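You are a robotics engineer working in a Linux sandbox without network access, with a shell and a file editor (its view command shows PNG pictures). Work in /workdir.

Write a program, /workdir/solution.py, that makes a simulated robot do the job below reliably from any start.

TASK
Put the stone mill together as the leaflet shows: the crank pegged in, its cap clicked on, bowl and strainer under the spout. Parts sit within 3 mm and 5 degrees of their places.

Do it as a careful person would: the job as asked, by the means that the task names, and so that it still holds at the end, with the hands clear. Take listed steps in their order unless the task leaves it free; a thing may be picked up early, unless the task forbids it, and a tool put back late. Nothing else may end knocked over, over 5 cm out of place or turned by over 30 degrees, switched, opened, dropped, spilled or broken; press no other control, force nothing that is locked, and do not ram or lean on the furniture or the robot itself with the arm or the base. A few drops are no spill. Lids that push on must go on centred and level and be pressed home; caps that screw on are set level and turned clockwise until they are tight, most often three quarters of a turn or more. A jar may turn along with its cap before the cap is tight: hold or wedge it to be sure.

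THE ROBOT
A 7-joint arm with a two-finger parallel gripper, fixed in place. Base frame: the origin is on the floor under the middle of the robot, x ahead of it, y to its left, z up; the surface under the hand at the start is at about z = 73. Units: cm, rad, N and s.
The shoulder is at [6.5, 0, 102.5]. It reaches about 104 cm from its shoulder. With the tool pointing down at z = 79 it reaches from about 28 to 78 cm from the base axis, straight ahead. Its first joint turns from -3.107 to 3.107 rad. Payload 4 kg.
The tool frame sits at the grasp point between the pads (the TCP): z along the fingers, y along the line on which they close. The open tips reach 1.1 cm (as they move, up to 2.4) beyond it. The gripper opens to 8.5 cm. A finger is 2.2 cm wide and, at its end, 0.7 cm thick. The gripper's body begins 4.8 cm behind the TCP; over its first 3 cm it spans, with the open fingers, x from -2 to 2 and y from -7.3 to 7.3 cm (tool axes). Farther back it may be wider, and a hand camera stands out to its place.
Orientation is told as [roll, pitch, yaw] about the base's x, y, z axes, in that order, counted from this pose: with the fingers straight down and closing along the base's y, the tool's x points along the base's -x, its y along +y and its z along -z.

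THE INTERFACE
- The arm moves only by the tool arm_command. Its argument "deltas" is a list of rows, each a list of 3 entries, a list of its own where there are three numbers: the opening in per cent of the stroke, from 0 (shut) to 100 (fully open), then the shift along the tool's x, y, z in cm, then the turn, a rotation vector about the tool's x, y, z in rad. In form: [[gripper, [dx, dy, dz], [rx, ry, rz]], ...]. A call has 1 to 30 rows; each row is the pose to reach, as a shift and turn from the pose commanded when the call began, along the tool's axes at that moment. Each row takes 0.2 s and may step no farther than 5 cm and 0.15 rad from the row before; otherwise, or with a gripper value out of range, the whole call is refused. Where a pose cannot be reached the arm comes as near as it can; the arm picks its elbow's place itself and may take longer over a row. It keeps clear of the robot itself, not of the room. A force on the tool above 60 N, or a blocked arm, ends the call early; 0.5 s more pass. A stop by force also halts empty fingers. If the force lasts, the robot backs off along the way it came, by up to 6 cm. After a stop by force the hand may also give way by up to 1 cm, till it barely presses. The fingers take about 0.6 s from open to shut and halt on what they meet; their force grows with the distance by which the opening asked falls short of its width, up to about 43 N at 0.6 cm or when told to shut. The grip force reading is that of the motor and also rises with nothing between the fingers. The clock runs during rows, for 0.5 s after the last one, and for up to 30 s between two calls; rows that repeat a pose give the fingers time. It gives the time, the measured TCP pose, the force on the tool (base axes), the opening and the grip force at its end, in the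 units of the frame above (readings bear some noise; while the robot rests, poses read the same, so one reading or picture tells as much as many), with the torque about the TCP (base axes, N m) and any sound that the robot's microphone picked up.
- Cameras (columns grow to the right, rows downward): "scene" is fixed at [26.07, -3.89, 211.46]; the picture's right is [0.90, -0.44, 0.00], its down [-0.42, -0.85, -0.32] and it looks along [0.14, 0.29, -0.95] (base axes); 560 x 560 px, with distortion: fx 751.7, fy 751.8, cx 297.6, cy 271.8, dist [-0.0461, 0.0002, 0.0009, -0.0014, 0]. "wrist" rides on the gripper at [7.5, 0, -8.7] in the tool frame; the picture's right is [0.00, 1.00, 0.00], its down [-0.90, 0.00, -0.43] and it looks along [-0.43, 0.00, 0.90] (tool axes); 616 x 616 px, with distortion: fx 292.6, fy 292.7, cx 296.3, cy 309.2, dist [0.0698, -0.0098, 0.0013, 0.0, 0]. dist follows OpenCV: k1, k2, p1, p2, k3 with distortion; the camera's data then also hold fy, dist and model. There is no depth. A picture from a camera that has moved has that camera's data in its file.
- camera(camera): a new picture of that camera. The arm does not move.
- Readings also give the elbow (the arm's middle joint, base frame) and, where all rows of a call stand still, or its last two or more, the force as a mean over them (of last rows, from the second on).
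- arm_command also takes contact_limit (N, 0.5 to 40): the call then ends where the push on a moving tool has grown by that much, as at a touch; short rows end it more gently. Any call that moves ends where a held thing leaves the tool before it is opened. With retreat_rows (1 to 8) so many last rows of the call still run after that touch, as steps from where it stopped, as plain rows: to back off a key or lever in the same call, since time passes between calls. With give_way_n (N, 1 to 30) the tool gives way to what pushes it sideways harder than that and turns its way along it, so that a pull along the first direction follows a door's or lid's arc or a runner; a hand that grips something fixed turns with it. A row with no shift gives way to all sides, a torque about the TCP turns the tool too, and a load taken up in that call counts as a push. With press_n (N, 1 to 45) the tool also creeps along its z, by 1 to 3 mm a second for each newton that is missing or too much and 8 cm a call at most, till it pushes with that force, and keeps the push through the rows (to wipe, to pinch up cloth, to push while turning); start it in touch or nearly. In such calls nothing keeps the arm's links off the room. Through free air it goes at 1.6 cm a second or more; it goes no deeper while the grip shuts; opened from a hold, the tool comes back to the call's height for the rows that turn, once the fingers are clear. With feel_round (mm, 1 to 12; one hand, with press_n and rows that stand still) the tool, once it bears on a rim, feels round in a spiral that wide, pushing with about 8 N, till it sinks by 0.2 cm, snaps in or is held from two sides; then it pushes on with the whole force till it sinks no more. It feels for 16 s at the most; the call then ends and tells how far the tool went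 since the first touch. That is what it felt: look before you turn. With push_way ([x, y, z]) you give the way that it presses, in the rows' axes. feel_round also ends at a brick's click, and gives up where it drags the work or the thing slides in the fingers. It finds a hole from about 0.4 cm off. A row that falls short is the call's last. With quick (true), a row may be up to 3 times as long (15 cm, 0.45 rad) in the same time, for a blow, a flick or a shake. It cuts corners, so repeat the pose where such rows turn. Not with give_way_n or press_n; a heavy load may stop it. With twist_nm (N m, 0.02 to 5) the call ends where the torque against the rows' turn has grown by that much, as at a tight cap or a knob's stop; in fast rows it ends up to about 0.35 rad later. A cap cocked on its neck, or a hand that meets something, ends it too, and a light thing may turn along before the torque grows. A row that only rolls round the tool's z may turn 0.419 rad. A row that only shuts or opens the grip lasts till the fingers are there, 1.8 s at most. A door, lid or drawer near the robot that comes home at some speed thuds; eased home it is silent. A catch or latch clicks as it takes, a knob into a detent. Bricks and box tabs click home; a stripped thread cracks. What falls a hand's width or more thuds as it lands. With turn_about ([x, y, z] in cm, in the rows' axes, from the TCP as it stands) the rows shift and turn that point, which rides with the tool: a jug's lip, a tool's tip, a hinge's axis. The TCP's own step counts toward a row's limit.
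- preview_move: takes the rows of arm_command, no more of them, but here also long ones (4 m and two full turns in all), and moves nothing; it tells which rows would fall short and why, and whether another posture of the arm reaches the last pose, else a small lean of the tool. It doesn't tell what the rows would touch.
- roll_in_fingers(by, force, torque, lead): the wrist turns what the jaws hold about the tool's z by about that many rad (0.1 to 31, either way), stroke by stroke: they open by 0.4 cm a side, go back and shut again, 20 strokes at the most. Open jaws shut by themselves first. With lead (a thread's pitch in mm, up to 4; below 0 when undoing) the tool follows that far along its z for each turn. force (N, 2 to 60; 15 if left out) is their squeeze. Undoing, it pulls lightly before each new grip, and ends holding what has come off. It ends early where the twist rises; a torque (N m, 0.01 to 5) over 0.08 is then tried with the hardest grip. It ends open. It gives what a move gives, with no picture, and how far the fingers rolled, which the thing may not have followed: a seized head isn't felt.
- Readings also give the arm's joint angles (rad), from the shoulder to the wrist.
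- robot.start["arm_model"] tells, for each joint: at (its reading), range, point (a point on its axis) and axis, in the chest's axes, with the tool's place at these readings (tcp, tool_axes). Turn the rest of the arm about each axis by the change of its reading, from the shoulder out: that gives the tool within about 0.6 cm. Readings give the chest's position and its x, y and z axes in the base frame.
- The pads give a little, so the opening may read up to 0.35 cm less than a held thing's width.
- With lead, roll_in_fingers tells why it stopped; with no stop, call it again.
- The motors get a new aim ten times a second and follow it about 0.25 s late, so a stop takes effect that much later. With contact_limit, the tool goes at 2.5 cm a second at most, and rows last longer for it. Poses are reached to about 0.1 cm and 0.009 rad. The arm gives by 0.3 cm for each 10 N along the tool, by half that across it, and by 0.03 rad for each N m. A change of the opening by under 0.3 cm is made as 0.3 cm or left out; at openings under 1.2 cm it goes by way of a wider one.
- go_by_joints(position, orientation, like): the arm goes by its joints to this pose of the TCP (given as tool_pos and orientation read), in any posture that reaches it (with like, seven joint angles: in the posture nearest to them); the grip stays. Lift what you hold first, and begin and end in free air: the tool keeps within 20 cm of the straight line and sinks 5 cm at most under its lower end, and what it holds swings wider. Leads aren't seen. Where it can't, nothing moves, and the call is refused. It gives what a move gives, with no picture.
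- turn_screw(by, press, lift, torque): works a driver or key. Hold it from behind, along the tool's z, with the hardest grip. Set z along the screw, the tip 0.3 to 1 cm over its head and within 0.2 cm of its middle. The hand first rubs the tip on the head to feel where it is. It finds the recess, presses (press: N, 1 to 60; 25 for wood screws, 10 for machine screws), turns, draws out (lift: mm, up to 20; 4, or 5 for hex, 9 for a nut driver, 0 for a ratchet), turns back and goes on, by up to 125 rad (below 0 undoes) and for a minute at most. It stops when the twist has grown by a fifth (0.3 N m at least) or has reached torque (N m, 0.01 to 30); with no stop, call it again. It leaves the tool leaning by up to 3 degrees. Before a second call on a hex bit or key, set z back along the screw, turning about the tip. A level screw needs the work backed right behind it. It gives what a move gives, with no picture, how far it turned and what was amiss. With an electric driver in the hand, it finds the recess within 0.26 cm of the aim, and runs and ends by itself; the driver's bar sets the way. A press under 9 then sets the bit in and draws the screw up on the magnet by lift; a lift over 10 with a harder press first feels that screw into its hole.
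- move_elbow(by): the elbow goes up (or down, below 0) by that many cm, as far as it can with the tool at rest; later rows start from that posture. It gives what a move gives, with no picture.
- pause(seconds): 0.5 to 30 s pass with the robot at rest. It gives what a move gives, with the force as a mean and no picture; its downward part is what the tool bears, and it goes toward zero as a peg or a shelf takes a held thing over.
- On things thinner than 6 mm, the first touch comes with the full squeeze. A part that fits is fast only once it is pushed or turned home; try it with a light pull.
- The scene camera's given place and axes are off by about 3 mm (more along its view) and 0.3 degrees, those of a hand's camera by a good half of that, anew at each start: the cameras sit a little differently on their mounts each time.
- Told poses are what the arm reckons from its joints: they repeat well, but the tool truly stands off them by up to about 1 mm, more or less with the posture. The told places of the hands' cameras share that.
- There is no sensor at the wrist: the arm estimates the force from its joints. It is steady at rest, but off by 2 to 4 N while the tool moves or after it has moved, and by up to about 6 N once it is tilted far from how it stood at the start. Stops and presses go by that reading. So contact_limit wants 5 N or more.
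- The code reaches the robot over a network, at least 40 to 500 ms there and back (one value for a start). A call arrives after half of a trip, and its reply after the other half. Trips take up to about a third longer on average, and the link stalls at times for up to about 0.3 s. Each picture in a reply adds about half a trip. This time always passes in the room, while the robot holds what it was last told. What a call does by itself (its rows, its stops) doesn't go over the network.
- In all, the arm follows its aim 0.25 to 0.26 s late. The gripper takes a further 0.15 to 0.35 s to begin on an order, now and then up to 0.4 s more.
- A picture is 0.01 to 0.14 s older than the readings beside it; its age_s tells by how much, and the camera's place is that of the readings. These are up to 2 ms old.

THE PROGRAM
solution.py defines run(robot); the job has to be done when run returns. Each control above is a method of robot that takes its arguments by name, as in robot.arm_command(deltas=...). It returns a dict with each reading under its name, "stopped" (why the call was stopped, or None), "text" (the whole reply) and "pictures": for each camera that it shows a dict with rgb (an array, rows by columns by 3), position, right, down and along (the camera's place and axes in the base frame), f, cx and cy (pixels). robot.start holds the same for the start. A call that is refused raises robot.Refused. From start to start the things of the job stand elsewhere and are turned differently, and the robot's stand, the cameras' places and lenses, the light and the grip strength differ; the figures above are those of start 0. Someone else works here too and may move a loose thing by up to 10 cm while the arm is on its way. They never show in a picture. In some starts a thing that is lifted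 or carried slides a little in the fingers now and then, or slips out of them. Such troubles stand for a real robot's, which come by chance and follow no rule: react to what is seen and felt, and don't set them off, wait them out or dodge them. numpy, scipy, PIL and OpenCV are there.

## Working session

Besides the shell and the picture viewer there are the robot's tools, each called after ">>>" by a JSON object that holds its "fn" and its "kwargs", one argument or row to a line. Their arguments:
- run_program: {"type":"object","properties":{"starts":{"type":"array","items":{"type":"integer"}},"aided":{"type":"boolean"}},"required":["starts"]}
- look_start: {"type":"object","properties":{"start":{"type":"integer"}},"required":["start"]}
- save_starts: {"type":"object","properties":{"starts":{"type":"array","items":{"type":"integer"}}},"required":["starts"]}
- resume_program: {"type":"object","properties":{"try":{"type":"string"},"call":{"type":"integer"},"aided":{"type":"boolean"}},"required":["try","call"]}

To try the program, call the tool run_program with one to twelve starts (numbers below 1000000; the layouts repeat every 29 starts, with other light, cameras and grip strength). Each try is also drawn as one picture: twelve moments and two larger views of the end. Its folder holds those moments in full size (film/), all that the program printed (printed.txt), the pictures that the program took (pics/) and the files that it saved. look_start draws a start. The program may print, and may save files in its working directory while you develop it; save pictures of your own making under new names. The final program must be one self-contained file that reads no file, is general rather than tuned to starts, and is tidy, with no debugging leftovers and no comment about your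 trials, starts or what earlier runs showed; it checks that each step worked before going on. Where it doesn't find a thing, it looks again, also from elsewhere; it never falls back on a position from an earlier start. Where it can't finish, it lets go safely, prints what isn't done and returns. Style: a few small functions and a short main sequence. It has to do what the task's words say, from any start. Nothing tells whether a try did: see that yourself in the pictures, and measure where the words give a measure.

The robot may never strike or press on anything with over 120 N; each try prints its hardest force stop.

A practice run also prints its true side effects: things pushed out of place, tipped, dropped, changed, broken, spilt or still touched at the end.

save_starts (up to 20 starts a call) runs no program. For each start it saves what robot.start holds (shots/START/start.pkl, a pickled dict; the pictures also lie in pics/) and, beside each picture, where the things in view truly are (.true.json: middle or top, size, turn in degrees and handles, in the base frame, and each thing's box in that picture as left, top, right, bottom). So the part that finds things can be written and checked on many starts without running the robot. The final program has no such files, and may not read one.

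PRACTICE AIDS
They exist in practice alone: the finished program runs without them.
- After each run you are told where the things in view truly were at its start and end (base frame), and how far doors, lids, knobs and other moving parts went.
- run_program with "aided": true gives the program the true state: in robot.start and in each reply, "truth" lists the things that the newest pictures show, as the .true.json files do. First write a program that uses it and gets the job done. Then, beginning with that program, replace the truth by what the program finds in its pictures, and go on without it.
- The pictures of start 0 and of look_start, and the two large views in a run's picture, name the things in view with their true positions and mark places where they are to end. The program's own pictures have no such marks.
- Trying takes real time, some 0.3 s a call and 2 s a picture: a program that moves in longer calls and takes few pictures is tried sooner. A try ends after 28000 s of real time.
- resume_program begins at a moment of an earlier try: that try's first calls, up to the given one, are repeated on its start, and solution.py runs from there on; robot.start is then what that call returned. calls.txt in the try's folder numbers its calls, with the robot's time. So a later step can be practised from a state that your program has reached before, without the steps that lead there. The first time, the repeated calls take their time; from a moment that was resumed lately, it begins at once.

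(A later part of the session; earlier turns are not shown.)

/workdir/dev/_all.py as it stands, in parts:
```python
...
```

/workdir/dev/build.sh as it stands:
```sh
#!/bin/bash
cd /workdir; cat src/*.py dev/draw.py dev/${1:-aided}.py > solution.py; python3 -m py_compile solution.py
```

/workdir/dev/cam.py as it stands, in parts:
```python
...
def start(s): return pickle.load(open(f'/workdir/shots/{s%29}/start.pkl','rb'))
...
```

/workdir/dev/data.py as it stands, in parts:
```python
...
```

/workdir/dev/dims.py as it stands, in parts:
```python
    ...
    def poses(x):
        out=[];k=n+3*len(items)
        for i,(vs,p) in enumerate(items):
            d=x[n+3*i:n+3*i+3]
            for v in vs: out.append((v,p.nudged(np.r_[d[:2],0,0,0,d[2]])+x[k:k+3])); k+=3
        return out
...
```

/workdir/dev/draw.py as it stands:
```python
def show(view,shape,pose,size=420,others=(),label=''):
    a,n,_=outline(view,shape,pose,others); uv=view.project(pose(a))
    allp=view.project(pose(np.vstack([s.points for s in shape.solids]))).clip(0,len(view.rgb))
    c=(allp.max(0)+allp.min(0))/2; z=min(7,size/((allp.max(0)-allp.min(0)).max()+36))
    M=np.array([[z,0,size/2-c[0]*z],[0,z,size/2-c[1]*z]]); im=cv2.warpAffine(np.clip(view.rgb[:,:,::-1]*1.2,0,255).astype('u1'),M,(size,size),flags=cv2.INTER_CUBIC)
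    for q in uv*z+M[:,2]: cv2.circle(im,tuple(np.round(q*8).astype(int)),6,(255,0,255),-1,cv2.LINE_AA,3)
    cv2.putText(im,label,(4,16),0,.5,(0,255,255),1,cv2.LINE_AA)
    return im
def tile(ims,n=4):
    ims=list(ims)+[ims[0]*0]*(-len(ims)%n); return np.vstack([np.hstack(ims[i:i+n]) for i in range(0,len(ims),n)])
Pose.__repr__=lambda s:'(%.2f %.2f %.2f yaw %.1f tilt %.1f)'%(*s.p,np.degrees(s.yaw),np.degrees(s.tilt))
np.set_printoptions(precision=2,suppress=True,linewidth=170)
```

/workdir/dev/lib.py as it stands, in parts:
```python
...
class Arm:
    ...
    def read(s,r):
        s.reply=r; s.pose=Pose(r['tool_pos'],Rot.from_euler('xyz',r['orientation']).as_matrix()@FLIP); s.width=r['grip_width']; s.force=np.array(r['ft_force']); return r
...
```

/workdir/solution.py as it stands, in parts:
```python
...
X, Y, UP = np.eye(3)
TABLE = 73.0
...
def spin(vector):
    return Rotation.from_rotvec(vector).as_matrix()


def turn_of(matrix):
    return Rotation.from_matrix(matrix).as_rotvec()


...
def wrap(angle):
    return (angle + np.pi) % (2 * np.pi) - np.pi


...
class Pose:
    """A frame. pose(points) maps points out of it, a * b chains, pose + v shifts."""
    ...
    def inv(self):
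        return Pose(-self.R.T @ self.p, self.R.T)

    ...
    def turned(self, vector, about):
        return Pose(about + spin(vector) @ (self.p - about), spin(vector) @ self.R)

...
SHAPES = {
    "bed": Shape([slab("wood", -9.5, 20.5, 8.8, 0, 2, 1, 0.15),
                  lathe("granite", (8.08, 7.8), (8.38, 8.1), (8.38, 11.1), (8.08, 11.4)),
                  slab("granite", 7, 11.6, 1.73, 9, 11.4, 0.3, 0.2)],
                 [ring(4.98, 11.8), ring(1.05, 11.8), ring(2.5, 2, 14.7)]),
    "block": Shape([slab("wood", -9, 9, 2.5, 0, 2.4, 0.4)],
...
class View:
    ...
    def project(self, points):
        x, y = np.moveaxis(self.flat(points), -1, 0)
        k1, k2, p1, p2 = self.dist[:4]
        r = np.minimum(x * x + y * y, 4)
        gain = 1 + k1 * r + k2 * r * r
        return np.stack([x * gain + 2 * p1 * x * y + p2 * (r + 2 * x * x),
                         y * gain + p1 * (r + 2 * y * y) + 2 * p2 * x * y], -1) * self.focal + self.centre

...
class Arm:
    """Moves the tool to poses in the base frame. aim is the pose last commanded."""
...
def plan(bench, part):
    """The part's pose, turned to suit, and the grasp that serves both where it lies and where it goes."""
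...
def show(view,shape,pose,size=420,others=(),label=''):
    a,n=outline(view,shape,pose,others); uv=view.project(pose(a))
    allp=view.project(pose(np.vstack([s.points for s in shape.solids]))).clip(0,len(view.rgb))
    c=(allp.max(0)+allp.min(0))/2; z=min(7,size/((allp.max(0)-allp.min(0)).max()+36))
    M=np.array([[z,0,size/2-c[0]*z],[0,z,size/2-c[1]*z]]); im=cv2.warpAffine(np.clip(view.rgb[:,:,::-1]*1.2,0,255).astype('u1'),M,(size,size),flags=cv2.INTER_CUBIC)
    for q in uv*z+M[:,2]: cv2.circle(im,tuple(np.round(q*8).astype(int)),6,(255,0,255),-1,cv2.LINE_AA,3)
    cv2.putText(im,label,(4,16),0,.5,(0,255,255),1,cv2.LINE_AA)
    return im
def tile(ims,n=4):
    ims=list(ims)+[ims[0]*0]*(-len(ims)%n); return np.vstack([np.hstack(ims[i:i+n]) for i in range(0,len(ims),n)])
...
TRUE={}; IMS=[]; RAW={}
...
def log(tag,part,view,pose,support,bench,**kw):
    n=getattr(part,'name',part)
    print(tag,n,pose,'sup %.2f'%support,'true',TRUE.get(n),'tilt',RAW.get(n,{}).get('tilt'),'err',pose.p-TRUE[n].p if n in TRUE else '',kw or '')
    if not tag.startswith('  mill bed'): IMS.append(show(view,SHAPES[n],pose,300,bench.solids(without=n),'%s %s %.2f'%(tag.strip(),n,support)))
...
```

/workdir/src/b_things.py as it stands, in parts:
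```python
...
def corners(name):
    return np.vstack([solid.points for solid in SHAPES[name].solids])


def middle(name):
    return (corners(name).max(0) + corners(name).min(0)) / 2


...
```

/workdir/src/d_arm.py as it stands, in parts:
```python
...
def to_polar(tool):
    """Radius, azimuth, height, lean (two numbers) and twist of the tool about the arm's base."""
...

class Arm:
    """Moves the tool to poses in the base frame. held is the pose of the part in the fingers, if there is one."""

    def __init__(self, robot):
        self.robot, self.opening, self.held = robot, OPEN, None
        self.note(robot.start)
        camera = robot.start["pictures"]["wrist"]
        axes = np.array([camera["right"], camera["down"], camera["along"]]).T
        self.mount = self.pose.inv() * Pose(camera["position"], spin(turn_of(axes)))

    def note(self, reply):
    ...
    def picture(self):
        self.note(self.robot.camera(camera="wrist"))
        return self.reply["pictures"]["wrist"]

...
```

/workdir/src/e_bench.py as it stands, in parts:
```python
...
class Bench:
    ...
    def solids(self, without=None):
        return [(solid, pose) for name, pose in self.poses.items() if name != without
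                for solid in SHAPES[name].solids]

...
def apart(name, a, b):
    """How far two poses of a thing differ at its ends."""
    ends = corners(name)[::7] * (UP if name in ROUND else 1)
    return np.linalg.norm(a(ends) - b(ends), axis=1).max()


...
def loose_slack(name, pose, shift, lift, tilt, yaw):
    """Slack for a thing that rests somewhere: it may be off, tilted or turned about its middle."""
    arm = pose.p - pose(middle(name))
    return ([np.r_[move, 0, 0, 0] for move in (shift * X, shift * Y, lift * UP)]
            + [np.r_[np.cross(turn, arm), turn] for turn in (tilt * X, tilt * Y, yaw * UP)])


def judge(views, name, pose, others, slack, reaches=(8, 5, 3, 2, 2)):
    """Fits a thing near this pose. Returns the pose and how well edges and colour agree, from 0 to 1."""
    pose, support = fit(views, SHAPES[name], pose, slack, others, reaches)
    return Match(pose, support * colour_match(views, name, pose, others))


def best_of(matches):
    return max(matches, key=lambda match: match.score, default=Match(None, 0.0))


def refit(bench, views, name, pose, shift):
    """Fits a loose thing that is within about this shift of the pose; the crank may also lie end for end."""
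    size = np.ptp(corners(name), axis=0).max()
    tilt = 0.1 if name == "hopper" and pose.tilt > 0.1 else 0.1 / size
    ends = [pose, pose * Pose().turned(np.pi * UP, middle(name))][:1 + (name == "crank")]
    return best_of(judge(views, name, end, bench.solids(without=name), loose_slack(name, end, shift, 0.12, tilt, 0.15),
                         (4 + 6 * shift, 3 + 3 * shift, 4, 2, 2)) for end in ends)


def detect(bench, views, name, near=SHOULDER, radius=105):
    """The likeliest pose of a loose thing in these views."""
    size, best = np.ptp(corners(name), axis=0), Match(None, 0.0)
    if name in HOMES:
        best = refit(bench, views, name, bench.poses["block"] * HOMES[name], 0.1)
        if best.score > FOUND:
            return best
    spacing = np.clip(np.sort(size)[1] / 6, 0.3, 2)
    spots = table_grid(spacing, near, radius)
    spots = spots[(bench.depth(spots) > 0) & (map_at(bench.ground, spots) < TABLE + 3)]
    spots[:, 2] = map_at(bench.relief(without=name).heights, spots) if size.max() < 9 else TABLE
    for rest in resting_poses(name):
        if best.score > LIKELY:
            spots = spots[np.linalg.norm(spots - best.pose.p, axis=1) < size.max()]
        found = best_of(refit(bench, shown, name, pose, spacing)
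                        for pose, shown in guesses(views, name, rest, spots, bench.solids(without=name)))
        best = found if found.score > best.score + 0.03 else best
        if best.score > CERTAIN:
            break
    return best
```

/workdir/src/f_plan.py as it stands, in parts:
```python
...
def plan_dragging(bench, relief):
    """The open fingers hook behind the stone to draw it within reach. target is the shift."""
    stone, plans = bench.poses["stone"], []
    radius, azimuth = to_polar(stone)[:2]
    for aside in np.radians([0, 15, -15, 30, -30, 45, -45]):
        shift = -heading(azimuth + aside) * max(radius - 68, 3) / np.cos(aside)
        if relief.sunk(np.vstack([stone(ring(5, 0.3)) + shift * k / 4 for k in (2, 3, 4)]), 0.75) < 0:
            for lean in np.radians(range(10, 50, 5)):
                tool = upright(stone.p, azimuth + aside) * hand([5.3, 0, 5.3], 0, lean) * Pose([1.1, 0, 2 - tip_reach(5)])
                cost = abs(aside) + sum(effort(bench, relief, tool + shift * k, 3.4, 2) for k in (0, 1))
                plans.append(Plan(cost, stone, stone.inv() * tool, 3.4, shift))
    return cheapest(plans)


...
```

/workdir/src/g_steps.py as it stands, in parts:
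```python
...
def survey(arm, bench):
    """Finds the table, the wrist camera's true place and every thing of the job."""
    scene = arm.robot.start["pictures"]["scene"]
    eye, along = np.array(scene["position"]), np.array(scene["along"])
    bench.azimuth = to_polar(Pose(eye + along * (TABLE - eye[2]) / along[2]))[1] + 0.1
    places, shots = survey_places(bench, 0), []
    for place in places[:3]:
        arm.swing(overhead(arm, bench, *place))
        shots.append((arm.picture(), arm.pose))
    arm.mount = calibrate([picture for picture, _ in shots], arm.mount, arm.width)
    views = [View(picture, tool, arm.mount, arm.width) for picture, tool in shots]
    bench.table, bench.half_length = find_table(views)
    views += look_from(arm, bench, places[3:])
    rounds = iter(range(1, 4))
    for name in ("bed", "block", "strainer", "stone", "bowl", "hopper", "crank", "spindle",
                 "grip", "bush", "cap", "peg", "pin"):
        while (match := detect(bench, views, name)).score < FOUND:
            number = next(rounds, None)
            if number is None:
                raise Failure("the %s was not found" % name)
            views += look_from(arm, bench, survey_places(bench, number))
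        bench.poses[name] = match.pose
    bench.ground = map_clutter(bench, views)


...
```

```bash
    """Finds a thing again: round where it last was, then ever more widely."""
    near, views = bench.poses[name](middle(name)), []
    radius, azimuth = to_polar(Pose(near))[:2]
    rounds = [[(azimuth + aside / radius, radius + out, TABLE + 37) for aside, out in ((-8, -10), (0, 2), (8, -10))]]
    for number, places in enumerate(rounds + [survey_places(bench, k) for k in range(3)]):
        views += look_from(arm, bench, places, holding)
        match = detect(bench, views, name, *((near, 22) if number == 0 else ()))
        for part in PARTS:
            if part.name == name and part.parent in bench.mounted + ["bed"]:
                match = best_of([match, in_place(bench, views, part)])
        if match.score > (LIKELY if number == 0 else FOUND):
            return bench.move(name, match.pose)
    raise Failure("the %s was not found again" % name)


# ---------------------------------------------------------------- measuring at close range

# How far each part of the mill may have shifted and turned since it was last measured.
PLAY = {"bed": [0.3, 0.3, 0.3, 0.002, 0.002, 0.01], "stone": [0.05, 0.05, 0.1, 0.002, 0.002, 0.05],
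        "crank": [0.1, 0.1, 0.05, 0.005, 0.01, 0.02], "spindle": [0.05, 0.05, 0.03, 0.015, 0.015, 0]}


def measure_mill(bench, view, name):
    """Measures the bed and each part on it up to the named one. Tells whether the bed is where it was."""
    if name in PARENTS and not measure_mill(bench, view, PARENTS[name]):
        return False
    slack = PLAY.get(name, [0.05, 0.05, 0.05, 0, 0, 0])
    match = judge([view], name, bench.poses[name], bench.solids(without=name), slack)
    if match.score > FOUND:
        bench.move(name, match.pose)
    return name != "bed" or match.score > FOUND


def measure_held(arm, bench, view, part):
    """Measures how the part sits in the fingers, where it may have slid."""
    pads = view.tool(UP * (tip_reach(part.width) - 1))
    x, y, z = view.tool.R.T

    def attempt(shift, turn):
        pose = (view.tool * arm.held).turned(turn * y, pads) + shift
        slack = [np.r_[move, 0, 0, 0] for move in (0.15 * x, 0.05 * y, 0.15 * z)]
        slack += [np.r_[np.cross(axis, pose.p - pads), axis] for axis in (0.01 * x, 0.04 * y, 0.01 * z)]
        return judge([view], part.name, pose, bench.solids(without=part.name), slack)

    match = attempt(0 * z, 0)
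    if match.score < LIKELY:
        slid = best_of(attempt(along * z + across * x, turn) for along, across, turn in
                       ((0.5, 0, 0), (1, 0, 0), (-0.5, 0, 0), (0, 0.5, 0), (0, -0.5, 0),
                        (0, 0, 0.15), (0, 0, -0.15), (0.3, 0, 0.3), (0.3, 0, -0.3)))
        match = slid if slid.score > match.score + 0.05 else match
    if match.score > FOUND / 2:
        arm.held = view.tool.inv() * match.pose
    bench.poses[part.name] = view.tool * arm.held
    return match.score > FOUND / 2


def in_place(bench, views, part):
    """Fits a part in its place, which it may fall short of."""
    place = bench.place_of(part)
    slack = [np.r_[move, 0, 0, 0] for move in (0.04 * X, 0.04 * Y, 0.04 * UP, 0.3 * place.R @ part.way)]
    slack += [np.r_[0, 0, 0, turn] for turn in (0.01 * X, 0.01 * Y, 0.03 * UP)]
    return best_of(judge(views, part.name, place + place.R @ part.way * -short, bench.solids(without=part.name), slack)
                   for short in (0, 0.6))


def misfit(bench, part):
    """How far a part is short of its place, beside it, and tilted or turned from it."""
    pose, place = bench.poses[part.name], bench.place_of(part)
    offs = [place.inv() * each for each in equivalents(part.name, pose, flips=True)]
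    off = min(offs, key=lambda each: each.tilt)
    angle = off.tilt if part.name in ROUND else np.linalg.norm(turn_of(off.R))
    return -off.p @ part.way, np.linalg.norm(np.cross(off.p, part.way)), angle


def seated(bench, part):
    short, beside, angle = misfit(bench, part)
    return short < 0.28 and beside < 0.3 and angle < 0.075 and (part.name != "cap" or bench.clicked)


# ---------------------------------------------------------------- handling parts

def make_plan(bench, part):
    relief = bench.relief(without=part.name)
    plan = plan_mounting(bench, relief, part)
    if plan.cost == np.inf and part.name == "stone":
        plan = plan_dragging(bench, relief)
    elif plan.cost == np.inf and part.waist:
        plan = plan_righting(bench, relief, part)
    if plan.cost == np.inf:
        raise Trouble("the fingers cannot get at it")
    return plan


def over(plan, name, room):
    """The plan's grasp, raised till the finger tips are this far above the part."""
    tool = plan.pose * plan.grasp
    tips = tool(gripper_points(round(plan.width, 1))[0])[:, 2].min()
    return within_reach(tool + UP * (plan.pose(corners(name))[:, 2].max() + room - tips))


def approach(arm, bench, part):
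    """Hovers over the part, measures it, and returns the plan for it as it lies."""
    for _ in range(3):
        plan = make_plan(bench, part)
        arm.opening = OPEN
        travel(arm, bench, over(plan, part.name, 2.5))
        match = refit(bench, [arm.look()], part.name, plan.pose, 0.5)
        if match.score < FOUND:
            raise Trouble("it is not where it was")
        bench.poses[part.name] = match.pose
        if apart(part.name, match.pose, plan.pose) < 0.8:
            return plan._replace(pose=match.pose)
    raise Trouble("it could not be measured")


def lower_onto(arm, plan, name, shift):
    """Brings the open fingers down round the part. Returns how far above the planned grasp they stopped."""
    goal = plan.pose * plan.grasp + shift
    arm.opening = opening_for(plan.width)
    arm.line(over(plan, name, 0.6) + shift)
    if not arm.line(goal, 0.4, contact_limit=10):
        arm.line(arm.pose + UP * 0.15)
    short = arm.pose.p[2] - goal.p[2]
    if short > (1.0 if name == "stone" else 0.5):
        raise Trouble("the fingers met something")
    return short


def take(arm, part, plan):
    """Grips the part. One finger takes the stone by its feed hole."""
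    shift = plan.pose.R @ X * -0.52 * (part.name == "stone")
    short = lower_onto(arm, plan, part.name, shift)
    arm.line(plan.pose * plan.grasp + UP * short)
    arm.grip(0)
    if abs(arm.width - plan.width) > 0.5:
        raise Trouble("the fingers did not close on it")
    arm.held = (plan.pose * plan.grasp + UP * short).inv() * plan.pose


def drag(arm, bench, plan):
    lower_onto(arm, plan, "stone", 0 * UP)
    arm.line(arm.pose + (plan.target + unit(plan.target)), 0.4, contact_limit=30)
    bench.poses["stone"] = plan.pose + plan.target
    arm.line(arm.pose + -unit(plan.target))


def release(arm, bench, part):
    """Opens the fingers and lifts them off the part."""
    pose = bench.poses[part.name] = arm.pose * arm.held if arm.held else bench.poses[part.name]
    in_feed_hole = arm.held and part.name == "stone"
    arm.grip(arm.width + 1.4)
    if in_feed_hole:
        arm.line(arm.pose + pose.R @ X * -0.52)
    arm.line(within_reach(arm.pose + UP * 5))


def set_down(arm, bench, part, target):
    travel(arm, bench, target * arm.held.inv() + UP * 2, part.name)
    measure_held(arm, bench, arm.look(), part)
    goal = target * arm.held.inv()
    arm.line(goal + UP * 0.5)
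    arm.line(goal + UP * -0.25, 0.1, contact_limit=5)
    release(arm, bench, part)
    bench.poses[part.name] = target


def standing_off(bench, part, gap):
    """The shift from a part's place to where it is this far from going in. Bowl and strainer clear the spout."""
    outward = bench.poses["bed"].R @ X * (2 + gap) * (part.name in ("bowl", "strainer"))
    return outward - bench.poses[part.parent].R @ part.way * (part.depth + gap)


def aim(arm, bench, part):
    """Measures the held part and the mill. Returns the tool pose at which the part is in its place."""
    view = arm.look()
    if not measure_held(arm, bench, view, part):
        raise Trouble("it is not in the fingers as it should be")
    if not measure_mill(bench, view, part.parent):
        search(arm, bench, "bed", part.name)
        raise Trouble("the mill has been moved")
    pose, place = bench.poses[part.name], bench.place_of(part)
    if part.name in ROUND:
        place = place * upright([0, 0, 0], (place.inv() * pose).yaw)
    return place * arm.held.inv()


def push_in(arm, bench, part, goal, feel):
    """Pushes the held part toward its place and tells whether it got there."""
    way = bench.poses[part.parent].R @ part.way
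    arm.line(goal + way * 0.3, 0.15, contact_limit=8)
    if feel and (goal.p - arm.pose.p) @ way > 0.25:
        arm.press(way, 10, 2, feel_round=4)
    measure_held(arm, bench, arm.look(), part)
    return misfit(bench, part)[0] < 0.25


def click_cap(arm, bench):
    """Presses the cap ever harder until it is heard to snap on, then eases off."""
    start = arm.pose
    for force in (14, 20, 26, 32, 38):
        arm.press(-UP, force, 2)
        if re.search("snap|click", arm.reply["text"]):
            bench.clicked = True
            break
    arm.line(start + UP * 0.15, 0.3)


def insert(arm, bench, part):
    """Carries the held part to the mill and puts it in."""
    place = best_place(bench, bench.relief(without=part.name), part, arm.held.inv())
    travel(arm, bench, place.pose * arm.held.inv() + standing_off(bench, part, 2), part.name)
    for attempt in range(3):
        for _ in range(4):
            before, goal = arm.pose, aim(arm, bench, part)
            arm.line(within_reach(goal + standing_off(bench, part, 0.5)))
            if np.linalg.norm(arm.pose.p - before.p) < 0.2:
                break
        mouth = goal + bench.poses[part.parent].R @ part.way * -(part.depth + 0.4)
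        arm.line(mouth)
        if push_in(arm, bench, part, goal, feel=attempt > 0):
            return
        arm.line(mouth, 0.5)
    raise Trouble("it does not go in")


def handle(arm, bench, part):
    """Does the next thing that brings a part nearer to its place."""
    plan = approach(arm, bench, part)
    if part.name == "stone" and plan.target is not None:
        return drag(arm, bench, plan)
    short, beside, angle = misfit(bench, part)
    take(arm, part, plan)
    if plan.target is not None:
        return set_down(arm, bench, part, plan.target)
    if short < part.depth - 0.3 and beside < 0.4 and angle < 0.15:
        push_in(arm, bench, part, aim(arm, bench, part), feel=True)
    else:
        arm.line(within_reach(arm.pose + UP * 2.5), 0.6)
        insert(arm, bench, part)
    if part.name == "cap":
        click_cap(arm, bench)
    release(arm, bench, part)
    arm.grip(OPEN)
    view = arm.look()
    measure_mill(bench, view, part.parent)
    match = in_place(bench, [view], part)
    if match.score < FOUND:
        raise Trouble("it is not in its place")
    bench.poses[part.name] = match.pose


def let_go(arm, bench, part):
    """Frees the hand; a part still in it is first set down in an open place."""
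    if arm.held:
        relief = bench.relief(without=part.name)
        holding = [Plan(0, None, arm.held.inv(), arm.width)]
        plan = cheapest(ways_down(bench, relief, holding, resting_poses(part.name)[:1],
                                  free_spots(bench, relief, arm.pose.p)))
        if plan.target:
            with suppress(Trouble):
                set_down(arm, bench, part, plan.target)
    release(arm, bench, part)
    arm.grip(OPEN)


def mount(arm, bench, part):
    lost = False
    for _ in range(10):
        try:
            if lost:
                search(arm, bench, part.name)
                lost = False
            if not seated(bench, part):
                handle(arm, bench, part)
            if seated(bench, part):
                return bench.mounted.append(part.name)
        except (Trouble, arm.robot.Refused) as trouble:
            print("%s: %s" % (part.name, trouble))
            let_go(arm, bench, part)
            lost = True
    raise Failure("the %s could not be put in its place" % part.name)


def run(robot):
    arm, bench = Arm(robot), Bench()
    try:
        survey(arm, bench)
        for part in PARTS:
            mount(arm, bench, part)
        print("The mill is put together.")
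    except (Failure, Trouble, robot.Refused) as failure:
        print("Stopped, as %s. Not done: %s." % (failure, ", ".join(p.name for p in PARTS if p.name not in bench.mounted)))
E
python3 - <<'E'
p='/workdir/src/a_geometry.py'; s=open(p).read()
s=s.replace("from collections import namedtuple\n","import re\nfrom collections import namedtuple\nfrom contextlib import suppress\n"); open(p,'w').write(s)
p='/workdir/src/d_arm.py'; s=open(p).read()
s=s.replace('''def span_to(''','''class Failure(Exception):
    """The job cannot be finished."""


def span_to('''); open(p,'w').write(s)
p='/workdir/src/e_bench.py'; s=open(p).read()
s=s.replace("self.poses, self.mounted = {}, []","self.poses, self.mounted, self.clicked = {}, [], False").replace("self.table, self.half_length = Pose(), np.inf","self.table, self.half_length, self.azimuth = Pose(), np.inf, 0.0"); open(p,'w').write(s)
E
cat > dev/data.py <<'E'
from env import *
from cam import start
from truth import SHORT
NOMINAL_MOUNT = Pose([7.54, 0, -8.82], [[0, -0.903, -0.4297], [1, 0, 0], [0, -0.4297, 0.903]])
def tp(t,n):
    yaw=np.radians(t['yaw']); return upright(np.array([*t['centre'][:2],t['foot_top_z'][0]])-{'bed':5.5,'strainer':1.5}.get(n,0)*heading(yaw),yaw)
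def eye_of(c): return Pose(c['position'],spin(turn_of(np.array([c["right"], c["down"], c["along"]]).T)))
def survey_data(s):
    L=pickle.load(open(f'/workdir/runs/008_start{s}/log.pkl','rb')); w=L[0][1]; m=calibrate([l[0] for l in L[:3]],NOMINAL_MOUNT,w)
    T={n:tp(t,n) for n,t in truth(s).items() if n in SHAPES}
    for l in L[:5]:
        for t in l[6] or []:
            n=SHORT.get(t['name'])
            if n in SHAPES: T[n]=tp(t,n)
    return [View(l[0],eye_of(l[0])*NOMINAL_MOUNT.inv(),m,w) for l in L],T
E
sed -i 's/return View(d)/return View(d,eye_of(d),Pose(),8.5)/' dev/crop.py
cat > dev/t10.py <<'E'
from data import *
for s in map(int,sys.argv[1:]):
    f='/tmp/bench%d.pkl'%s; b=Bench()
    if not os.path.exists(f):
        V,T=survey_data(s); V=V[:5]; b.table,b.half_length=find_table(V[:3]); o=[]
        for n in ("bed", "block", "strainer", "stone", "bowl", "hopper", "crank", "spindle","grip", "bush", "cap", "peg", "pin"):
            m=detect(b,V,n); b.poses[n]=m.pose
            if m.score<.7 or m.pose.tilt>.05 or n in T and apart(n,m.pose,T[n])>.4: o.append('%s %.2f tilt %.0f err %.2f'%(n,m.score,np.degrees(m.pose.tilt),apart(n,m.pose,T[n]) if n in T else -1))
        b.ground=map_clutter(b,V); pickle.dump(b.__dict__,open(f,'wb')); print(s,o)
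    b.__dict__=pickle.load(open(f,'rb')); o=[]; t0=time.time()
    for part in PARTS:
        try:
            p=make_plan(b,part); o.append('%s %.1f/%.0f%s'%(part.name,p.cost,np.degrees(np.pi-(p.pose*p.grasp).tilt),'*'*(p.target is not None)))
        except Trouble as e: o.append(part.name+' NONE')
        b.poses[part.name]=b.place_of(part); b.mounted.append(part.name)
    print(s,'%.0fs'%(time.time()-t0),' '.join(o))
E
export OMP_NUM_THREADS=1 OPENBLAS_NUM_THREADS=1; python3 dev/t10.py 29 30 31 32 33 & sleep 1; python3 dev/t10.py 34 35 36 37 38; wait
```

```text
29 ['pin 0.33 tilt 0 err 0.09']
29 2s bush 0.1/0 pin 0.0/0 stone 1.7/0 crank 0.3/0 peg 0.0/0 spindle 0.0/0 grip 1.0/0 cap 0.6/0 hopper 0.0/0 bowl 0.6/9 strainer 0.3/0
30 ['hopper 0.85 tilt 25 err 1.75', 'pin 0.50 tilt 0 err 0.15']
30 2s bush 0.1/0 pin 0.5/0 stone 1.3/20* crank 0.4/0 peg 0.4/0 spindle 0.5/10 grip 1.5/10 cap 1.1/10 hopper 0.9/25 bowl 0.5/9 strainer 0.5/0
31 ['pin 0.44 tilt 0 err 0.21']
31 1s bush 0.0/0 pin 0.0/0 stone 0.0/0 crank 0.5/0 peg 0.0/0 spindle 0.0/0 grip 0.1/0 cap 0.6/0 hopper 0.0/0 bowl 0.7/9 strainer 0.5/0
32 ['pin 0.67 tilt 0 err 0.12']
32 2s bush 0.5/10 pin 0.0/0 stone 1.0/20* crank 0.3/0 peg 0.3/0 spindle 0.5/0 grip 1.5/10 cap 1.1/10 hopper 0.1/0 bowl 0.7/9 strainer 0.5/0
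33 ['pin 0.41 tilt 0 err 0.25']
33 2s bush 0.0/0 pin 0.0/0 stone 1.1/0 crank 0.7/0 peg 0.0/0 spindle 0.0/0 grip 1.0/0 cap 0.6/0 hopper 0.0/0 bowl 0.5/9 strainer 0.6/0
34 ['hopper 0.92 tilt 17 err 1.21', 'pin 0.56 tilt 0 err 0.13']
34 2s bush 0.3/0 pin 0.4/0 stone 0.5/10* crank 2.1/20 peg 0.8/10 spindle 1.9/20 grip 2.8/20 cap 2.1/20 hopper 0.5/7 bowl 0.5/9 strainer 0.8/0
35 ['pin 0.36 tilt 0 err 0.19']
35 2s bush 0.0/0 pin 0.0/0 stone 0.0/0 crank 2.4/20 peg 0.0/0 spindle 0.0/0 grip 0.5/0 cap 0.6/0 hopper 0.0/0 bowl 0.8/9 strainer 0.4/0
36 ['bush 0.65 tilt 0 err 0.13', 'pin 0.55 tilt 0 err 0.09']
36 2s bush 0.0/0 pin 0.0/0 stone 0.0/0 crank 0.4/0 peg 0.0/0 spindle 0.0/0 grip 0.5/0 cap 0.8/0 hopper 0.0/0 bowl 0.7/9 strainer 0.4/0
37 ['pin 0.40 tilt 0 err 0.11']
37 1s bush 0.0/0 pin 0.0/0 stone 2.5/0 crank 0.1/0 peg 0.0/0 spindle 0.0/0 grip 1.1/0 cap 0.6/0 hopper 0.0/0 bowl 0.5/9 strainer 1.2/10
38 ['pin 0.47 tilt 0 err 0.11']
38 2s bush 0.0/0 pin 0.0/0 stone NONE crank 0.4/0 peg 0.3/0 spindle 0.5/10 grip 1.6/10 cap 1.0/10 hopper 0.0/0 bowl 0.5/9 strainer 0.3/0
```

```bash
cd /workdir && python3 - <<'E'
p='src/e_bench.py'; s=open(p).read()
i=s.index('def refit('); j=s.index('def detect(')
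s=s[:i]+'''def lookalikes(name, pose):
    """The pose, and another that is easily taken for it."""
    if name == "crank":
        return [pose, pose * Pose().turned(np.pi * UP, middle(name))]
    if name == "hopper" and 0.05 < pose.tilt < 0.6:
        return [pose, pose.turned(np.cross(pose.R[:, 2], UP), pose(4.3 * UP))]
    return [pose]


def refit(bench, views, name, pose, shift):
    """Fits a loose thing that is within about this shift of the pose."""
    tilt = 0.06 if name == "hopper" else 0.1 / np.ptp(corners(name), axis=0).max()
    return best_of(judge(views, name, each, bench.solids(without=name), loose_slack(name, each, shift, 0.12, tilt, 0.15),
                         (4 + 6 * shift, 3 + 3 * shift, 4, 2, 2)) for each in lookalikes(name, pose))


'''+s[j:]
open(p,'w').write(s)
p='src/f_plan.py'; s=open(p).read()
s=s.replace("max(radius - 68, 3)","max(radius - 70.5, 2)")
open(p,'w').write(s)
E
cat > dev/logged.py <<'E'


import time as _time
SHORT={'mill bed':'bed','bronze bush':'bush','pivot pin':'pin','upper millstone':'stone','crank arm':'crank','locking peg':'peg','crank spindle':'spindle','crank grip':'grip','bean hopper':'hopper','soy milk bowl':'bowl','strainer':'strainer','spindle cap':'cap','peg block':'block'}
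LOG=[]; IMS=[]; TRUE={}; ARM=[]; VIEWS=[]
def note(*a): LOG.append('%5.0f '%(ARM[0].reply['time_s'] if ARM else 0)+' '.join(('%.2f'%x if isinstance(x,float) else str(x)) for x in a))
def terr(n,pose):
    t=TRUE.get(n)
    if not t or pose is None: return ''
    return 'err %s tilt %d'%(pose(middle(n))-t['centre'],t['tilt'])+(' yaw %.0f'%np.degrees(wrap(pose.yaw-np.radians(t['yaw']))) if n not in ROUND else '')
KNOWN=('time_s','tool_pos','orientation','ft_force','ft_torque','grip_width','gripper_force','joint angles','elbow','chest position','chest axes',"joints allow a turn about the tool's z of",'truth','mean force')
_note=Arm.note
def anote(self,reply):
    ARM[:]=[self]; self.reply=reply
    for t in reply.get('truth') or []:
        if t['name'] in SHORT: TRUE[SHORT[t['name']]]=t
    odd=[re.sub(r'(\d\.\d\d)\d+',r'\1',l)[:150] for l in reply['text'].split('\n') if l and not l.startswith(KNOWN) and 'picture' not in l and '.png' not in l]
    if odd and reply['time_s']>0: note('    !',odd,'F',np.array(reply['ft_force']),'z %.1f'%reply['tool_pos'][2],'w',reply['grip_width'])
    _note(self,reply)
Arm.note=anote
def wrapfn(name,after):
    f=globals()[name]
    def g(*a,**k):
        r=f(*a,**k); after(r,*a,**k); return r
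    globals()[name]=g
def pic(view,n,pose,bench,label):
    if pose is not None: IMS.append(show(view,SHAPES[n],pose,220,bench.solids(without=n),'%s %s %.0f'%(label,n,ARM[0].reply['time_s'])))
LAST={}
wrapfn('judge',lambda r,views,n,*a,**k: LAST.__setitem__(n,max(r.score,LAST.get(n,0))))
def score(n): return 's%.2f'%LAST.pop(n,-1)
def nearest(views,pose): return min(views,key=lambda v:np.linalg.norm(v.project(pose.p)-[300,220]))
def a_detect(r,bench,views,n,*a):
    LAST.clear()
    if r.score<.6 or len(views)!=5 or r.pose.tilt>.05: note('detect',n,r.pose,r.score,terr(n,r.pose)); r.pose and pic(nearest(views,r.pose),n,r.pose,bench,'det')
wrapfn('detect',a_detect)
def a_refit(r,bench,views,n,pose,shift):
    if len(views)==1: LAST.clear(); note('  hover',n,r.pose,r.score,'moved %.2f'%apart(n,pose,r.pose),terr(n,r.pose)); pic(views[0],n,r.pose,bench,'hov')
wrapfn('refit',a_refit)
wrapfn('make_plan',lambda r,bench,part: note('plan',part.name,r.cost,'lean %.0f'%np.degrees(np.pi-(r.pose*r.grasp).tilt),'target',r.target,'q',np.array(ARM[0].reply['joint angles'])))
def a_take(r,arm,part,plan): note('  took',part.name,'w',arm.width,'short %.2f'%(arm.pose.p-(plan.pose*plan.grasp).p)[2]); LAST['held']=arm.held
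wrapfn('take',a_take)
def a_held(r,arm,bench,view,part):
    d=LAST.get('held',arm.held); LAST['held']=arm.held; n=part.name
    note('  held',n,score(n),'slid',arm.held(UP*part.tips)-d(UP*part.tips),np.degrees(turn_of(arm.held.R@d.R.T)).round(1),'misfit',np.array(misfit(bench,part)) if part.parent in bench.poses else '',terr(n,bench.poses[n])); pic(view,n,bench.poses[n],bench,'held')
wrapfn('measure_held',a_held)
MILL=[]
def a_mill(r,bench,view,n): MILL.append(n+' '+score(n)+(' '+terr(n,bench.poses[n]) if TRUE else ''))
wrapfn('measure_mill',a_mill)
def a_aim(r,arm,bench,part): note('    mill',' | '.join(MILL)); MILL.clear()
wrapfn('aim',a_aim)
wrapfn('push_in',lambda r,arm,bench,part,goal,feel: note('  pushed',part.name,r,'left %.2f'%((goal.p-arm.pose.p)@bench.poses[part.parent].R@part.way),'F',np.array(arm.reply['ft_force'])))
def a_place(r,bench,views,part):
    n=part.name; old=bench.poses[n]; bench.poses[n]=r.pose; note('  in_place',n,r.score,'misfit',np.array(misfit(bench,part)),terr(n,r.pose),' | '.join(MILL)); bench.poses[n]=old; MILL.clear(); LAST.clear(); pic(nearest(views,r.pose),n,r.pose,bench,'in')
wrapfn('in_place',a_place)
wrapfn('click_cap',lambda r,arm,bench: note('  clicked',bench.clicked))
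_print=print
def print(*a): note('##',*a); _print('%.0f'%ARM[0].reply['time_s'],*a)
_run=run
def run(robot):
    t0=_time.process_time()
    try: _run(robot)
    finally:
        note('cpu',_time.process_time()-t0)
        open('log.txt','w').write('\n'.join(LOG)+'\n')
        for k in range(0,len(IMS),40): cv2.imwrite('dbg%d.png'%(k//40),tile(IMS[k:k+40],8))
E
sed -i 's/aided}/logged}/' dev/build.sh; dev/build.sh; python3 dev/t10.py 38 34 30
```

```text
38 2s bush 0.0/0 pin 0.0/0 stone 1.6/25* crank 0.4/0 peg 0.3/0 spindle 0.5/10 grip 1.6/10 cap 1.0/10 hopper 0.0/0 bowl 0.5/9 strainer 0.3/0
34 2s bush 0.3/0 pin 0.4/0 stone 0.5/10* crank 2.1/20 peg 0.8/10 spindle 1.9/20 grip 2.8/20 cap 2.1/20 hopper 0.5/7 bowl 0.5/9 strainer 0.8/0
30 2s bush 0.1/0 pin 0.5/0 stone 1.3/20* crank 0.4/0 peg 0.4/0 spindle 0.5/10 grip 1.5/10 cap 1.1/10 hopper 0.9/25 bowl 0.5/9 strainer 0.5/0
```

>>> {"fn": "run_program", "kwargs": {
  "starts": [30,39,41],
  "aided": true
}}

```text
start 30: the program crashed; ended at 8 s after 2 calls; force stops 0; side effects: none; picture: runs/011_start30/film.png
truly, at the start (base frame, cm): mill bed middle [49.0, 47.7, 78.9], turned -52.0 degrees; bronze bush middle [33.2, 38.7, 74.1], turned -51.0 degrees; pivot pin middle [18.2, 51.5, 75.6], turned -45.0 degrees; upper millstone middle [32.5, 69.6, 75.7], turned 122.0 degrees; crank arm middle [33.8, 27.4, 74.0], turned -81.0 degrees; locking peg middle [23.4, 58.0, 75.1], turned 165.0 degrees; crank spindle middle [24.2, 45.5, 77.7], turned -45.0 degrees; crank grip middle [54.3, 23.1, 75.5], turned 59.0 degrees; bean hopper middle [13.8, 53.6, 75.5], turned 120.0 degrees; soy milk bowl middle [68.8, 31.3, 75.1], turned -83.0 degrees; strainer middle [51.8, 11.5, 74.4], turned 132.0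 degrees; spindle cap middle [48.3, 21.2, 73.7], turned -135.0 degrees; peg block middle [23.2, 46.5, 74.2], turned -45.0 degrees
truly, at the end (base frame, cm): mill bed middle [49.0, 47.7, 78.9], turned -52.0 degrees; bronze bush middle [33.2, 38.7, 74.1], turned -51.0 degrees; pivot pin middle [18.2, 51.5, 75.6], turned -45.0 degrees; upper millstone middle [32.5, 69.6, 75.7], turned 122.0 degrees; crank arm middle [33.8, 27.4, 74.0], turned -81.0 degrees; locking peg middle [23.4, 58.0, 75.1], turned 165.0 degrees; crank spindle middle [24.2, 45.5, 77.7], turned -45.0 degrees; crank grip middle [54.3, 23.1, 75.5], turned 59.0 degrees; bean hopper middle [13.8, 53.6, 75.5], turned 120.0 degrees; soy milk bowl middle [68.8, 31.3, 75.1], turned -83.0 degrees; strainer middle [51.8, 11.5, 74.4], turned 132.0 degrees; spindle cap middle [48.3, 21.2, 73.7], turned -135.0 degrees; peg block middle [23.2, 46.5, 74.2], turned -45.0 degrees; red cake box lid flap middle [12.0, 56.7, 73.2], turned to -0.0 degrees (shut 90.0, open 0.0); red cake box right lid wing middle [-0.8, 58.9, 73.2], turned to 0.0 degrees (shut 90.0, open 0.0)
truly, parts that move: red cake box lid flap turns from 90 (shut) to 0 (open) degrees: -0 at the start, -0 to -0 on the way, -0 at the end; red cake box right lid wing turns from 90 (shut) to 0 (open) degrees: 0 at the start, 0 to 0 on the way, 0 at the end
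Traceback (most recent call last):
  File "solution.py", line 1447, in run
    try: _run(robot)
         ~~~~^^^^^^^
  File "solution.py", line 1369, in run
    survey(arm, bench)
    ~~~~~~^^^^^^^^^^^^
  File "solution.py", line 1065, in survey
    shots.append((arm.picture(), arm.pose))
                  ~~~~~~~~~~~^^
  File "solution.py", line 567, in picture
    self.note(self.robot.camera(camera="wrist"))
    ~~~~~~~~~^^^^^^^^^^^^^^^^^^^^^^^^^^^^^^^^^^^
  File "solution.py", line 1404, in anote
    if odd and reply['time_s']>0: note('    !',odd,'F',np.array(reply['ft_force']),'z %.1f'%reply['tool_pos'][2],'w',reply['grip_width'])
               ~~~~~^^^^^^^^^^
KeyError: 'time_s'

During handling of the above exception, another exception occurred:

Traceback (most recent call last):
  File "solution.py", line 1449, in run
    note('cpu',_time.process_time()-t0)
    ~~~~^^^^^^^^^^^^^^^^^^^^^^^^^^^^^^^
  File "solution.py", line 1392, in note
    def note(*a): LOG.append('%5.0f '%(ARM[0].reply['time_s'] if ARM else 0)+' '.join(('%.2f'%x if isinstance(x,float) else str(x)) for x in a))
                                       ~~~~~~~~~~~~^^^^^^^^^^
KeyError: 'time_s'

start 39: the program crashed; ended at 9 s after 2 calls; force stops 0; side effects: none; picture: runs/011_start39/film.png
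truly, at the start (base frame, cm): mill bed middle [58.6, 31.7, 78.9], turned -51.0 degrees; bronze bush middle [16.3, 36.1, 74.1], turned 169.0 degrees; pivot pin middle [25.3, 37.3, 75.6], turned -45.0 degrees; upper millstone middle [40.7, 52.0, 75.7], turned 20.0 degrees; crank arm middle [49.4, 15.6, 74.0], turned -96.0 degrees; locking peg middle [37.6, 41.1, 75.1], turned 89.0 degrees; crank spindle middle [31.3, 31.4, 77.7], turned -45.0 degrees; crank grip middle [74.4, 3.0, 75.5], turned 136.0 degrees; bean hopper middle [32.5, 19.4, 75.3], turned 162.0 degrees; soy milk bowl middle [68.2, 9.1, 75.1], turned -42.0 degrees; strainer middle [62.0, -2.2, 74.4], turned 46.0 degrees; spindle cap middle [44.2, 24.3, 73.7], turned -135.0 degrees; peg block middle [30.3, 32.4, 74.2], turned -45.0 degrees
truly, at the end (base frame, cm): mill bed middle [58.6, 31.7, 78.9], turned -51.0 degrees; bronze bush middle [16.3, 36.1, 74.1], turned 169.0 degrees; pivot pin middle [25.3, 37.3, 75.6], turned -45.0 degrees; upper millstone middle [40.7, 52.0, 75.7], turned 20.0 degrees; crank arm middle [49.4, 15.6, 74.0], turned -96.0 degrees; locking peg middle [37.6, 41.1, 75.1], turned 89.0 degrees; crank spindle middle [31.3, 31.4, 77.7], turned -45.0 degrees; crank grip middle [74.4, 3.0, 75.5], turned 136.0 degrees; bean hopper middle [32.5, 19.4, 75.3], turned 162.0 degrees; soy milk bowl middle [68.2, 9.1, 75.1], turned -42.0 degrees; strainer middle [62.0, -2.2, 74.4], turned 46.0 degrees; spindle cap middle [44.2, 24.3, 73.7], turned -135.0 degrees; peg block middle [30.3, 32.4, 74.2], turned -45.0 degrees; red cake box right lid wing middle [11.0, 47.3, 73.1], turned to 0.0 degrees (shut 90.0, open 0.0); red cake box lid flap middle [24.0, 47.1, 73.1], turned to 0.0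 degrees (shut 90.0, open 0.0); red cake box lid middle [17.2, 53.9, 73.1], turned to 0.0 degrees (shut 90.0, open 0.0)
truly, parts that move: red cake box right lid wing turns from 90 (shut) to 0 (open) degrees: 0 at the start, 0 to 0 on the way, 0 at the end; red cake box lid flap turns from 90 (shut) to 0 (open) degrees: 0 at the start, 0 to 0 on the way, 0 at the end; red cake box lid turns from 90 (shut) to 0 (open) degrees: 0 at the start, 0 to 0 on the way, 0 at the end
Traceback (most recent call last):
  File "solution.py", line 1447, in run
    try: _run(robot)
         ~~~~^^^^^^^
  File "solution.py", line 1369, in run
    survey(arm, bench)
    ~~~~~~^^^^^^^^^^^^
  File "solution.py", line 1065, in survey
    shots.append((arm.picture(), arm.pose))
                  ~~~~~~~~~~~^^
  File "solution.py", line 567, in picture
    self.note(self.robot.camera(camera="wrist"))
    ~~~~~~~~~^^^^^^^^^^^^^^^^^^^^^^^^^^^^^^^^^^^
  File "solution.py", line 1404, in anote
    if odd and reply['time_s']>0: note('    !',odd,'F',np.array(reply['ft_force']),'z %.1f'%reply['tool_pos'][2],'w',reply['grip_width'])
               ~~~~~^^^^^^^^^^
KeyError: 'time_s'

During handling of the above exception, another exception occurred:

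Traceback (most recent call last):
  File "solution.py", line 1449, in run
    note('cpu',_time.process_time()-t0)
    ~~~~^^^^^^^^^^^^^^^^^^^^^^^^^^^^^^^
  File "solution.py", line 1392, in note
    def note(*a): LOG.append('%5.0f '%(ARM[0].reply['time_s'] if ARM else 0)+' '.join(('%.2f'%x if isinstance(x,float) else str(x)) for x in a))
                                       ~~~~~~~~~~~~^^^^^^^^^^
KeyError: 'time_s'

start 41: the program crashed; ended at 8 s after 2 calls; force stops 0; side effects: none; picture: runs/011_start41/film.png
truly, at the start (base frame, cm): mill bed middle [46.6, 38.6, 78.9], turned 47.0 degrees; bronze bush middle [49.3, 3.9, 74.1], turned -126.0 degrees; pivot pin middle [15.2, 34.9, 75.6], turned -31.0 degrees; upper millstone middle [33.5, 54.1, 75.7], turned -104.0 degrees; crank arm middle [31.0, 14.4, 74.0], turned 127.0 degrees; locking peg middle [19.8, 21.7, 75.1], turned -140.0 degrees; crank spindle middle [22.4, 30.7, 77.7], turned -31.0 degrees; crank grip middle [37.7, 19.1, 75.5], turned 116.0 degrees; bean hopper middle [46.7, 12.6, 75.3], turned 4.0 degrees; soy milk bowl middle [60.9, 26.8, 75.1], turned -29.0 degrees; strainer middle [65.9, 4.5, 74.4], turned -102.0 degrees; spindle cap middle [74.9, 26.3, 73.7], turned 179.0 degrees; peg block middle [21.2, 31.4, 74.2], turned -31.0 degrees
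truly, at the end (base frame, cm): mill bed middle [46.6, 38.6, 78.9], turned 47.0 degrees; bronze bush middle [49.3, 3.9, 74.1], turned -126.0 degrees; pivot pin middle [15.2, 34.9, 75.6], turned -31.0 degrees; upper millstone middle [33.5, 54.1, 75.7], turned -104.0 degrees; crank arm middle [31.0, 14.4, 74.0], turned 127.0 degrees; locking peg middle [19.8, 21.7, 75.1], turned -140.0 degrees; crank spindle middle [22.4, 30.7, 77.7], turned -31.0 degrees; crank grip middle [37.7, 19.1, 75.5], turned 116.0 degrees; bean hopper middle [46.7, 12.6, 75.3], turned 4.0 degrees; soy milk bowl middle [60.9, 26.8, 75.1], turned -29.0 degrees; strainer middle [65.9, 4.5, 74.4], turned -102.0 degrees; spindle cap middle [74.9, 26.3, 73.7], turned 179.0 degrees; peg block middle [21.2, 31.4, 74.2], turned -31.0 degrees; red cake box lid flap middle [16.9, 47.1, 73.1], turned to 0.0 degrees (shut 90.0, open 0.0); red cake box right lid wing middle [3.9, 47.3, 73.1], turned to 0.0 degrees (shut 90.0, open 0.0); red cake box lid middle [10.1, 53.9, 73.1], turned to 0.0 degrees (shut 90.0, open 0.0)
truly, parts that move: red cake box lid flap turns from 90 (shut) to 0 (open) degrees: 0 at the start, 0 to 0 on the way, 0 at the end; red cake box right lid wing turns from 90 (shut) to 0 (open) degrees: 0 at the start, 0 to 0 on the way, 0 at the end; red cake box lid turns from 90 (shut) to 0 (open) degrees: 0 at the start, 0 to 0 on the way, 0 at the end
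Traceback (most recent call last):
  File "solution.py", line 1447, in run
    try: _run(robot)
         ~~~~^^^^^^^
  File "solution.py", line 1369, in run
    survey(arm, bench)
    ~~~~~~^^^^^^^^^^^^
  File "solution.py", line 1065, in survey
    shots.append((arm.picture(), arm.pose))
                  ~~~~~~~~~~~^^
  File "solution.py", line 567, in picture
    self.note(self.robot.camera(camera="wrist"))
    ~~~~~~~~~^^^^^^^^^^^^^^^^^^^^^^^^^^^^^^^^^^^
  File "solution.py", line 1404, in anote
    if odd and reply['time_s']>0: note('    !',odd,'F',np.array(reply['ft_force']),'z %.1f'%reply['tool_pos'][2],'w',reply['grip_width'])
               ~~~~~^^^^^^^^^^
KeyError: 'time_s'

During handling of the above exception, another exception occurred:

Traceback (most recent call last):
  File "solution.py", line 1449, in run
    note('cpu',_time.process_time()-t0)
    ~~~~^^^^^^^^^^^^^^^^^^^^^^^^^^^^^^^
  File "solution.py", line 1392, in note
    def note(*a): LOG.append('%5.0f '%(ARM[0].reply['time_s'] if ARM else 0)+' '.join(('%.2f'%x if isinstance(x,float) else str(x)) for x in a))
                                       ~~~~~~~~~~~~^^^^^^^^^^
KeyError: 'time_s'
```

```bash
cd /workdir && python3 - <<'E'
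p='src/d_arm.py'; s=open(p).read()
s=s.replace('''        camera = robot.start["pictures"]["wrist"]
        axes = np.array([camera["right"], camera["down"], camera["along"]]).T
        self.mount = self.pose.inv() * Pose(camera["position"], spin(turn_of(axes)))
''','''        self.mount = self.told_mount = self.pose.inv() * eye_of(robot.start["pictures"]["wrist"])
''')
s=s.replace('''        self.note(self.robot.camera(camera="wrist"))
        return self.reply["pictures"]["wrist"]
''','''        picture = self.robot.camera(camera="wrist")["pictures"]["wrist"]
        self.pose = eye_of(picture) * self.told_mount.inv()
        return picture
''')
s=s.replace('''class Arm:''','''def eye_of(picture):
    axes = np.array([picture["right"], picture["down"], picture["along"]]).T
    return Pose(picture["position"], spin(turn_of(axes)))


class Arm:''')
open(p,'w').write(s)
p='src/g_steps.py'; s=open(p).read()
s=s.replace('''    scene = arm.robot.start["pictures"]["scene"]
    eye, along = np.array(scene["position"]), np.array(scene["along"])
    bench.azimuth = to_polar(Pose(eye + along * (TABLE - eye[2]) / along[2]))[1] + 0.1
''','''    eye = eye_of(arm.robot.start["pictures"]["scene"])
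    bench.azimuth = to_polar(eye * Pose(UP * (TABLE - eye.p[2]) / eye.R[2, 2]))[1] + 0.1
''')
open(p,'w').write(s)
p='dev/logged.py'; s=open(p).read()
s=s.replace('''    for t in reply.get('truth') or []:
        if t['name'] in SHORT: TRUE[SHORT[t['name']]]=t
''','')
s=s.replace('''def wrapfn(''','''class Spy:
    def __init__(s,r): s.r=r
    def __getattr__(s,k): return getattr(s.r,k)
    def camera(s,**k):
        reply=s.r.camera(**k)
        for t in reply.get('truth') or []:
            if t['name'] in SHORT: TRUE[SHORT[t['name']]]=t
        return reply
def wrapfn(''').replace("_run(robot)\n","_run(Spy(robot))\n")
open(p,'w').write(s)
E
wc -l src/*; dev/build.sh; python3 -m pyflakes solution.py 2>&1 | head
```

```text
  148 src/a_geometry.py
  128 src/b_things.py
  172 src/c_vision.py
  129 src/d_arm.py
  278 src/e_bench.py
  168 src/f_plan.py
  354 src/g_steps.py
 1377 total
python3.13: No module named pyflakes
```

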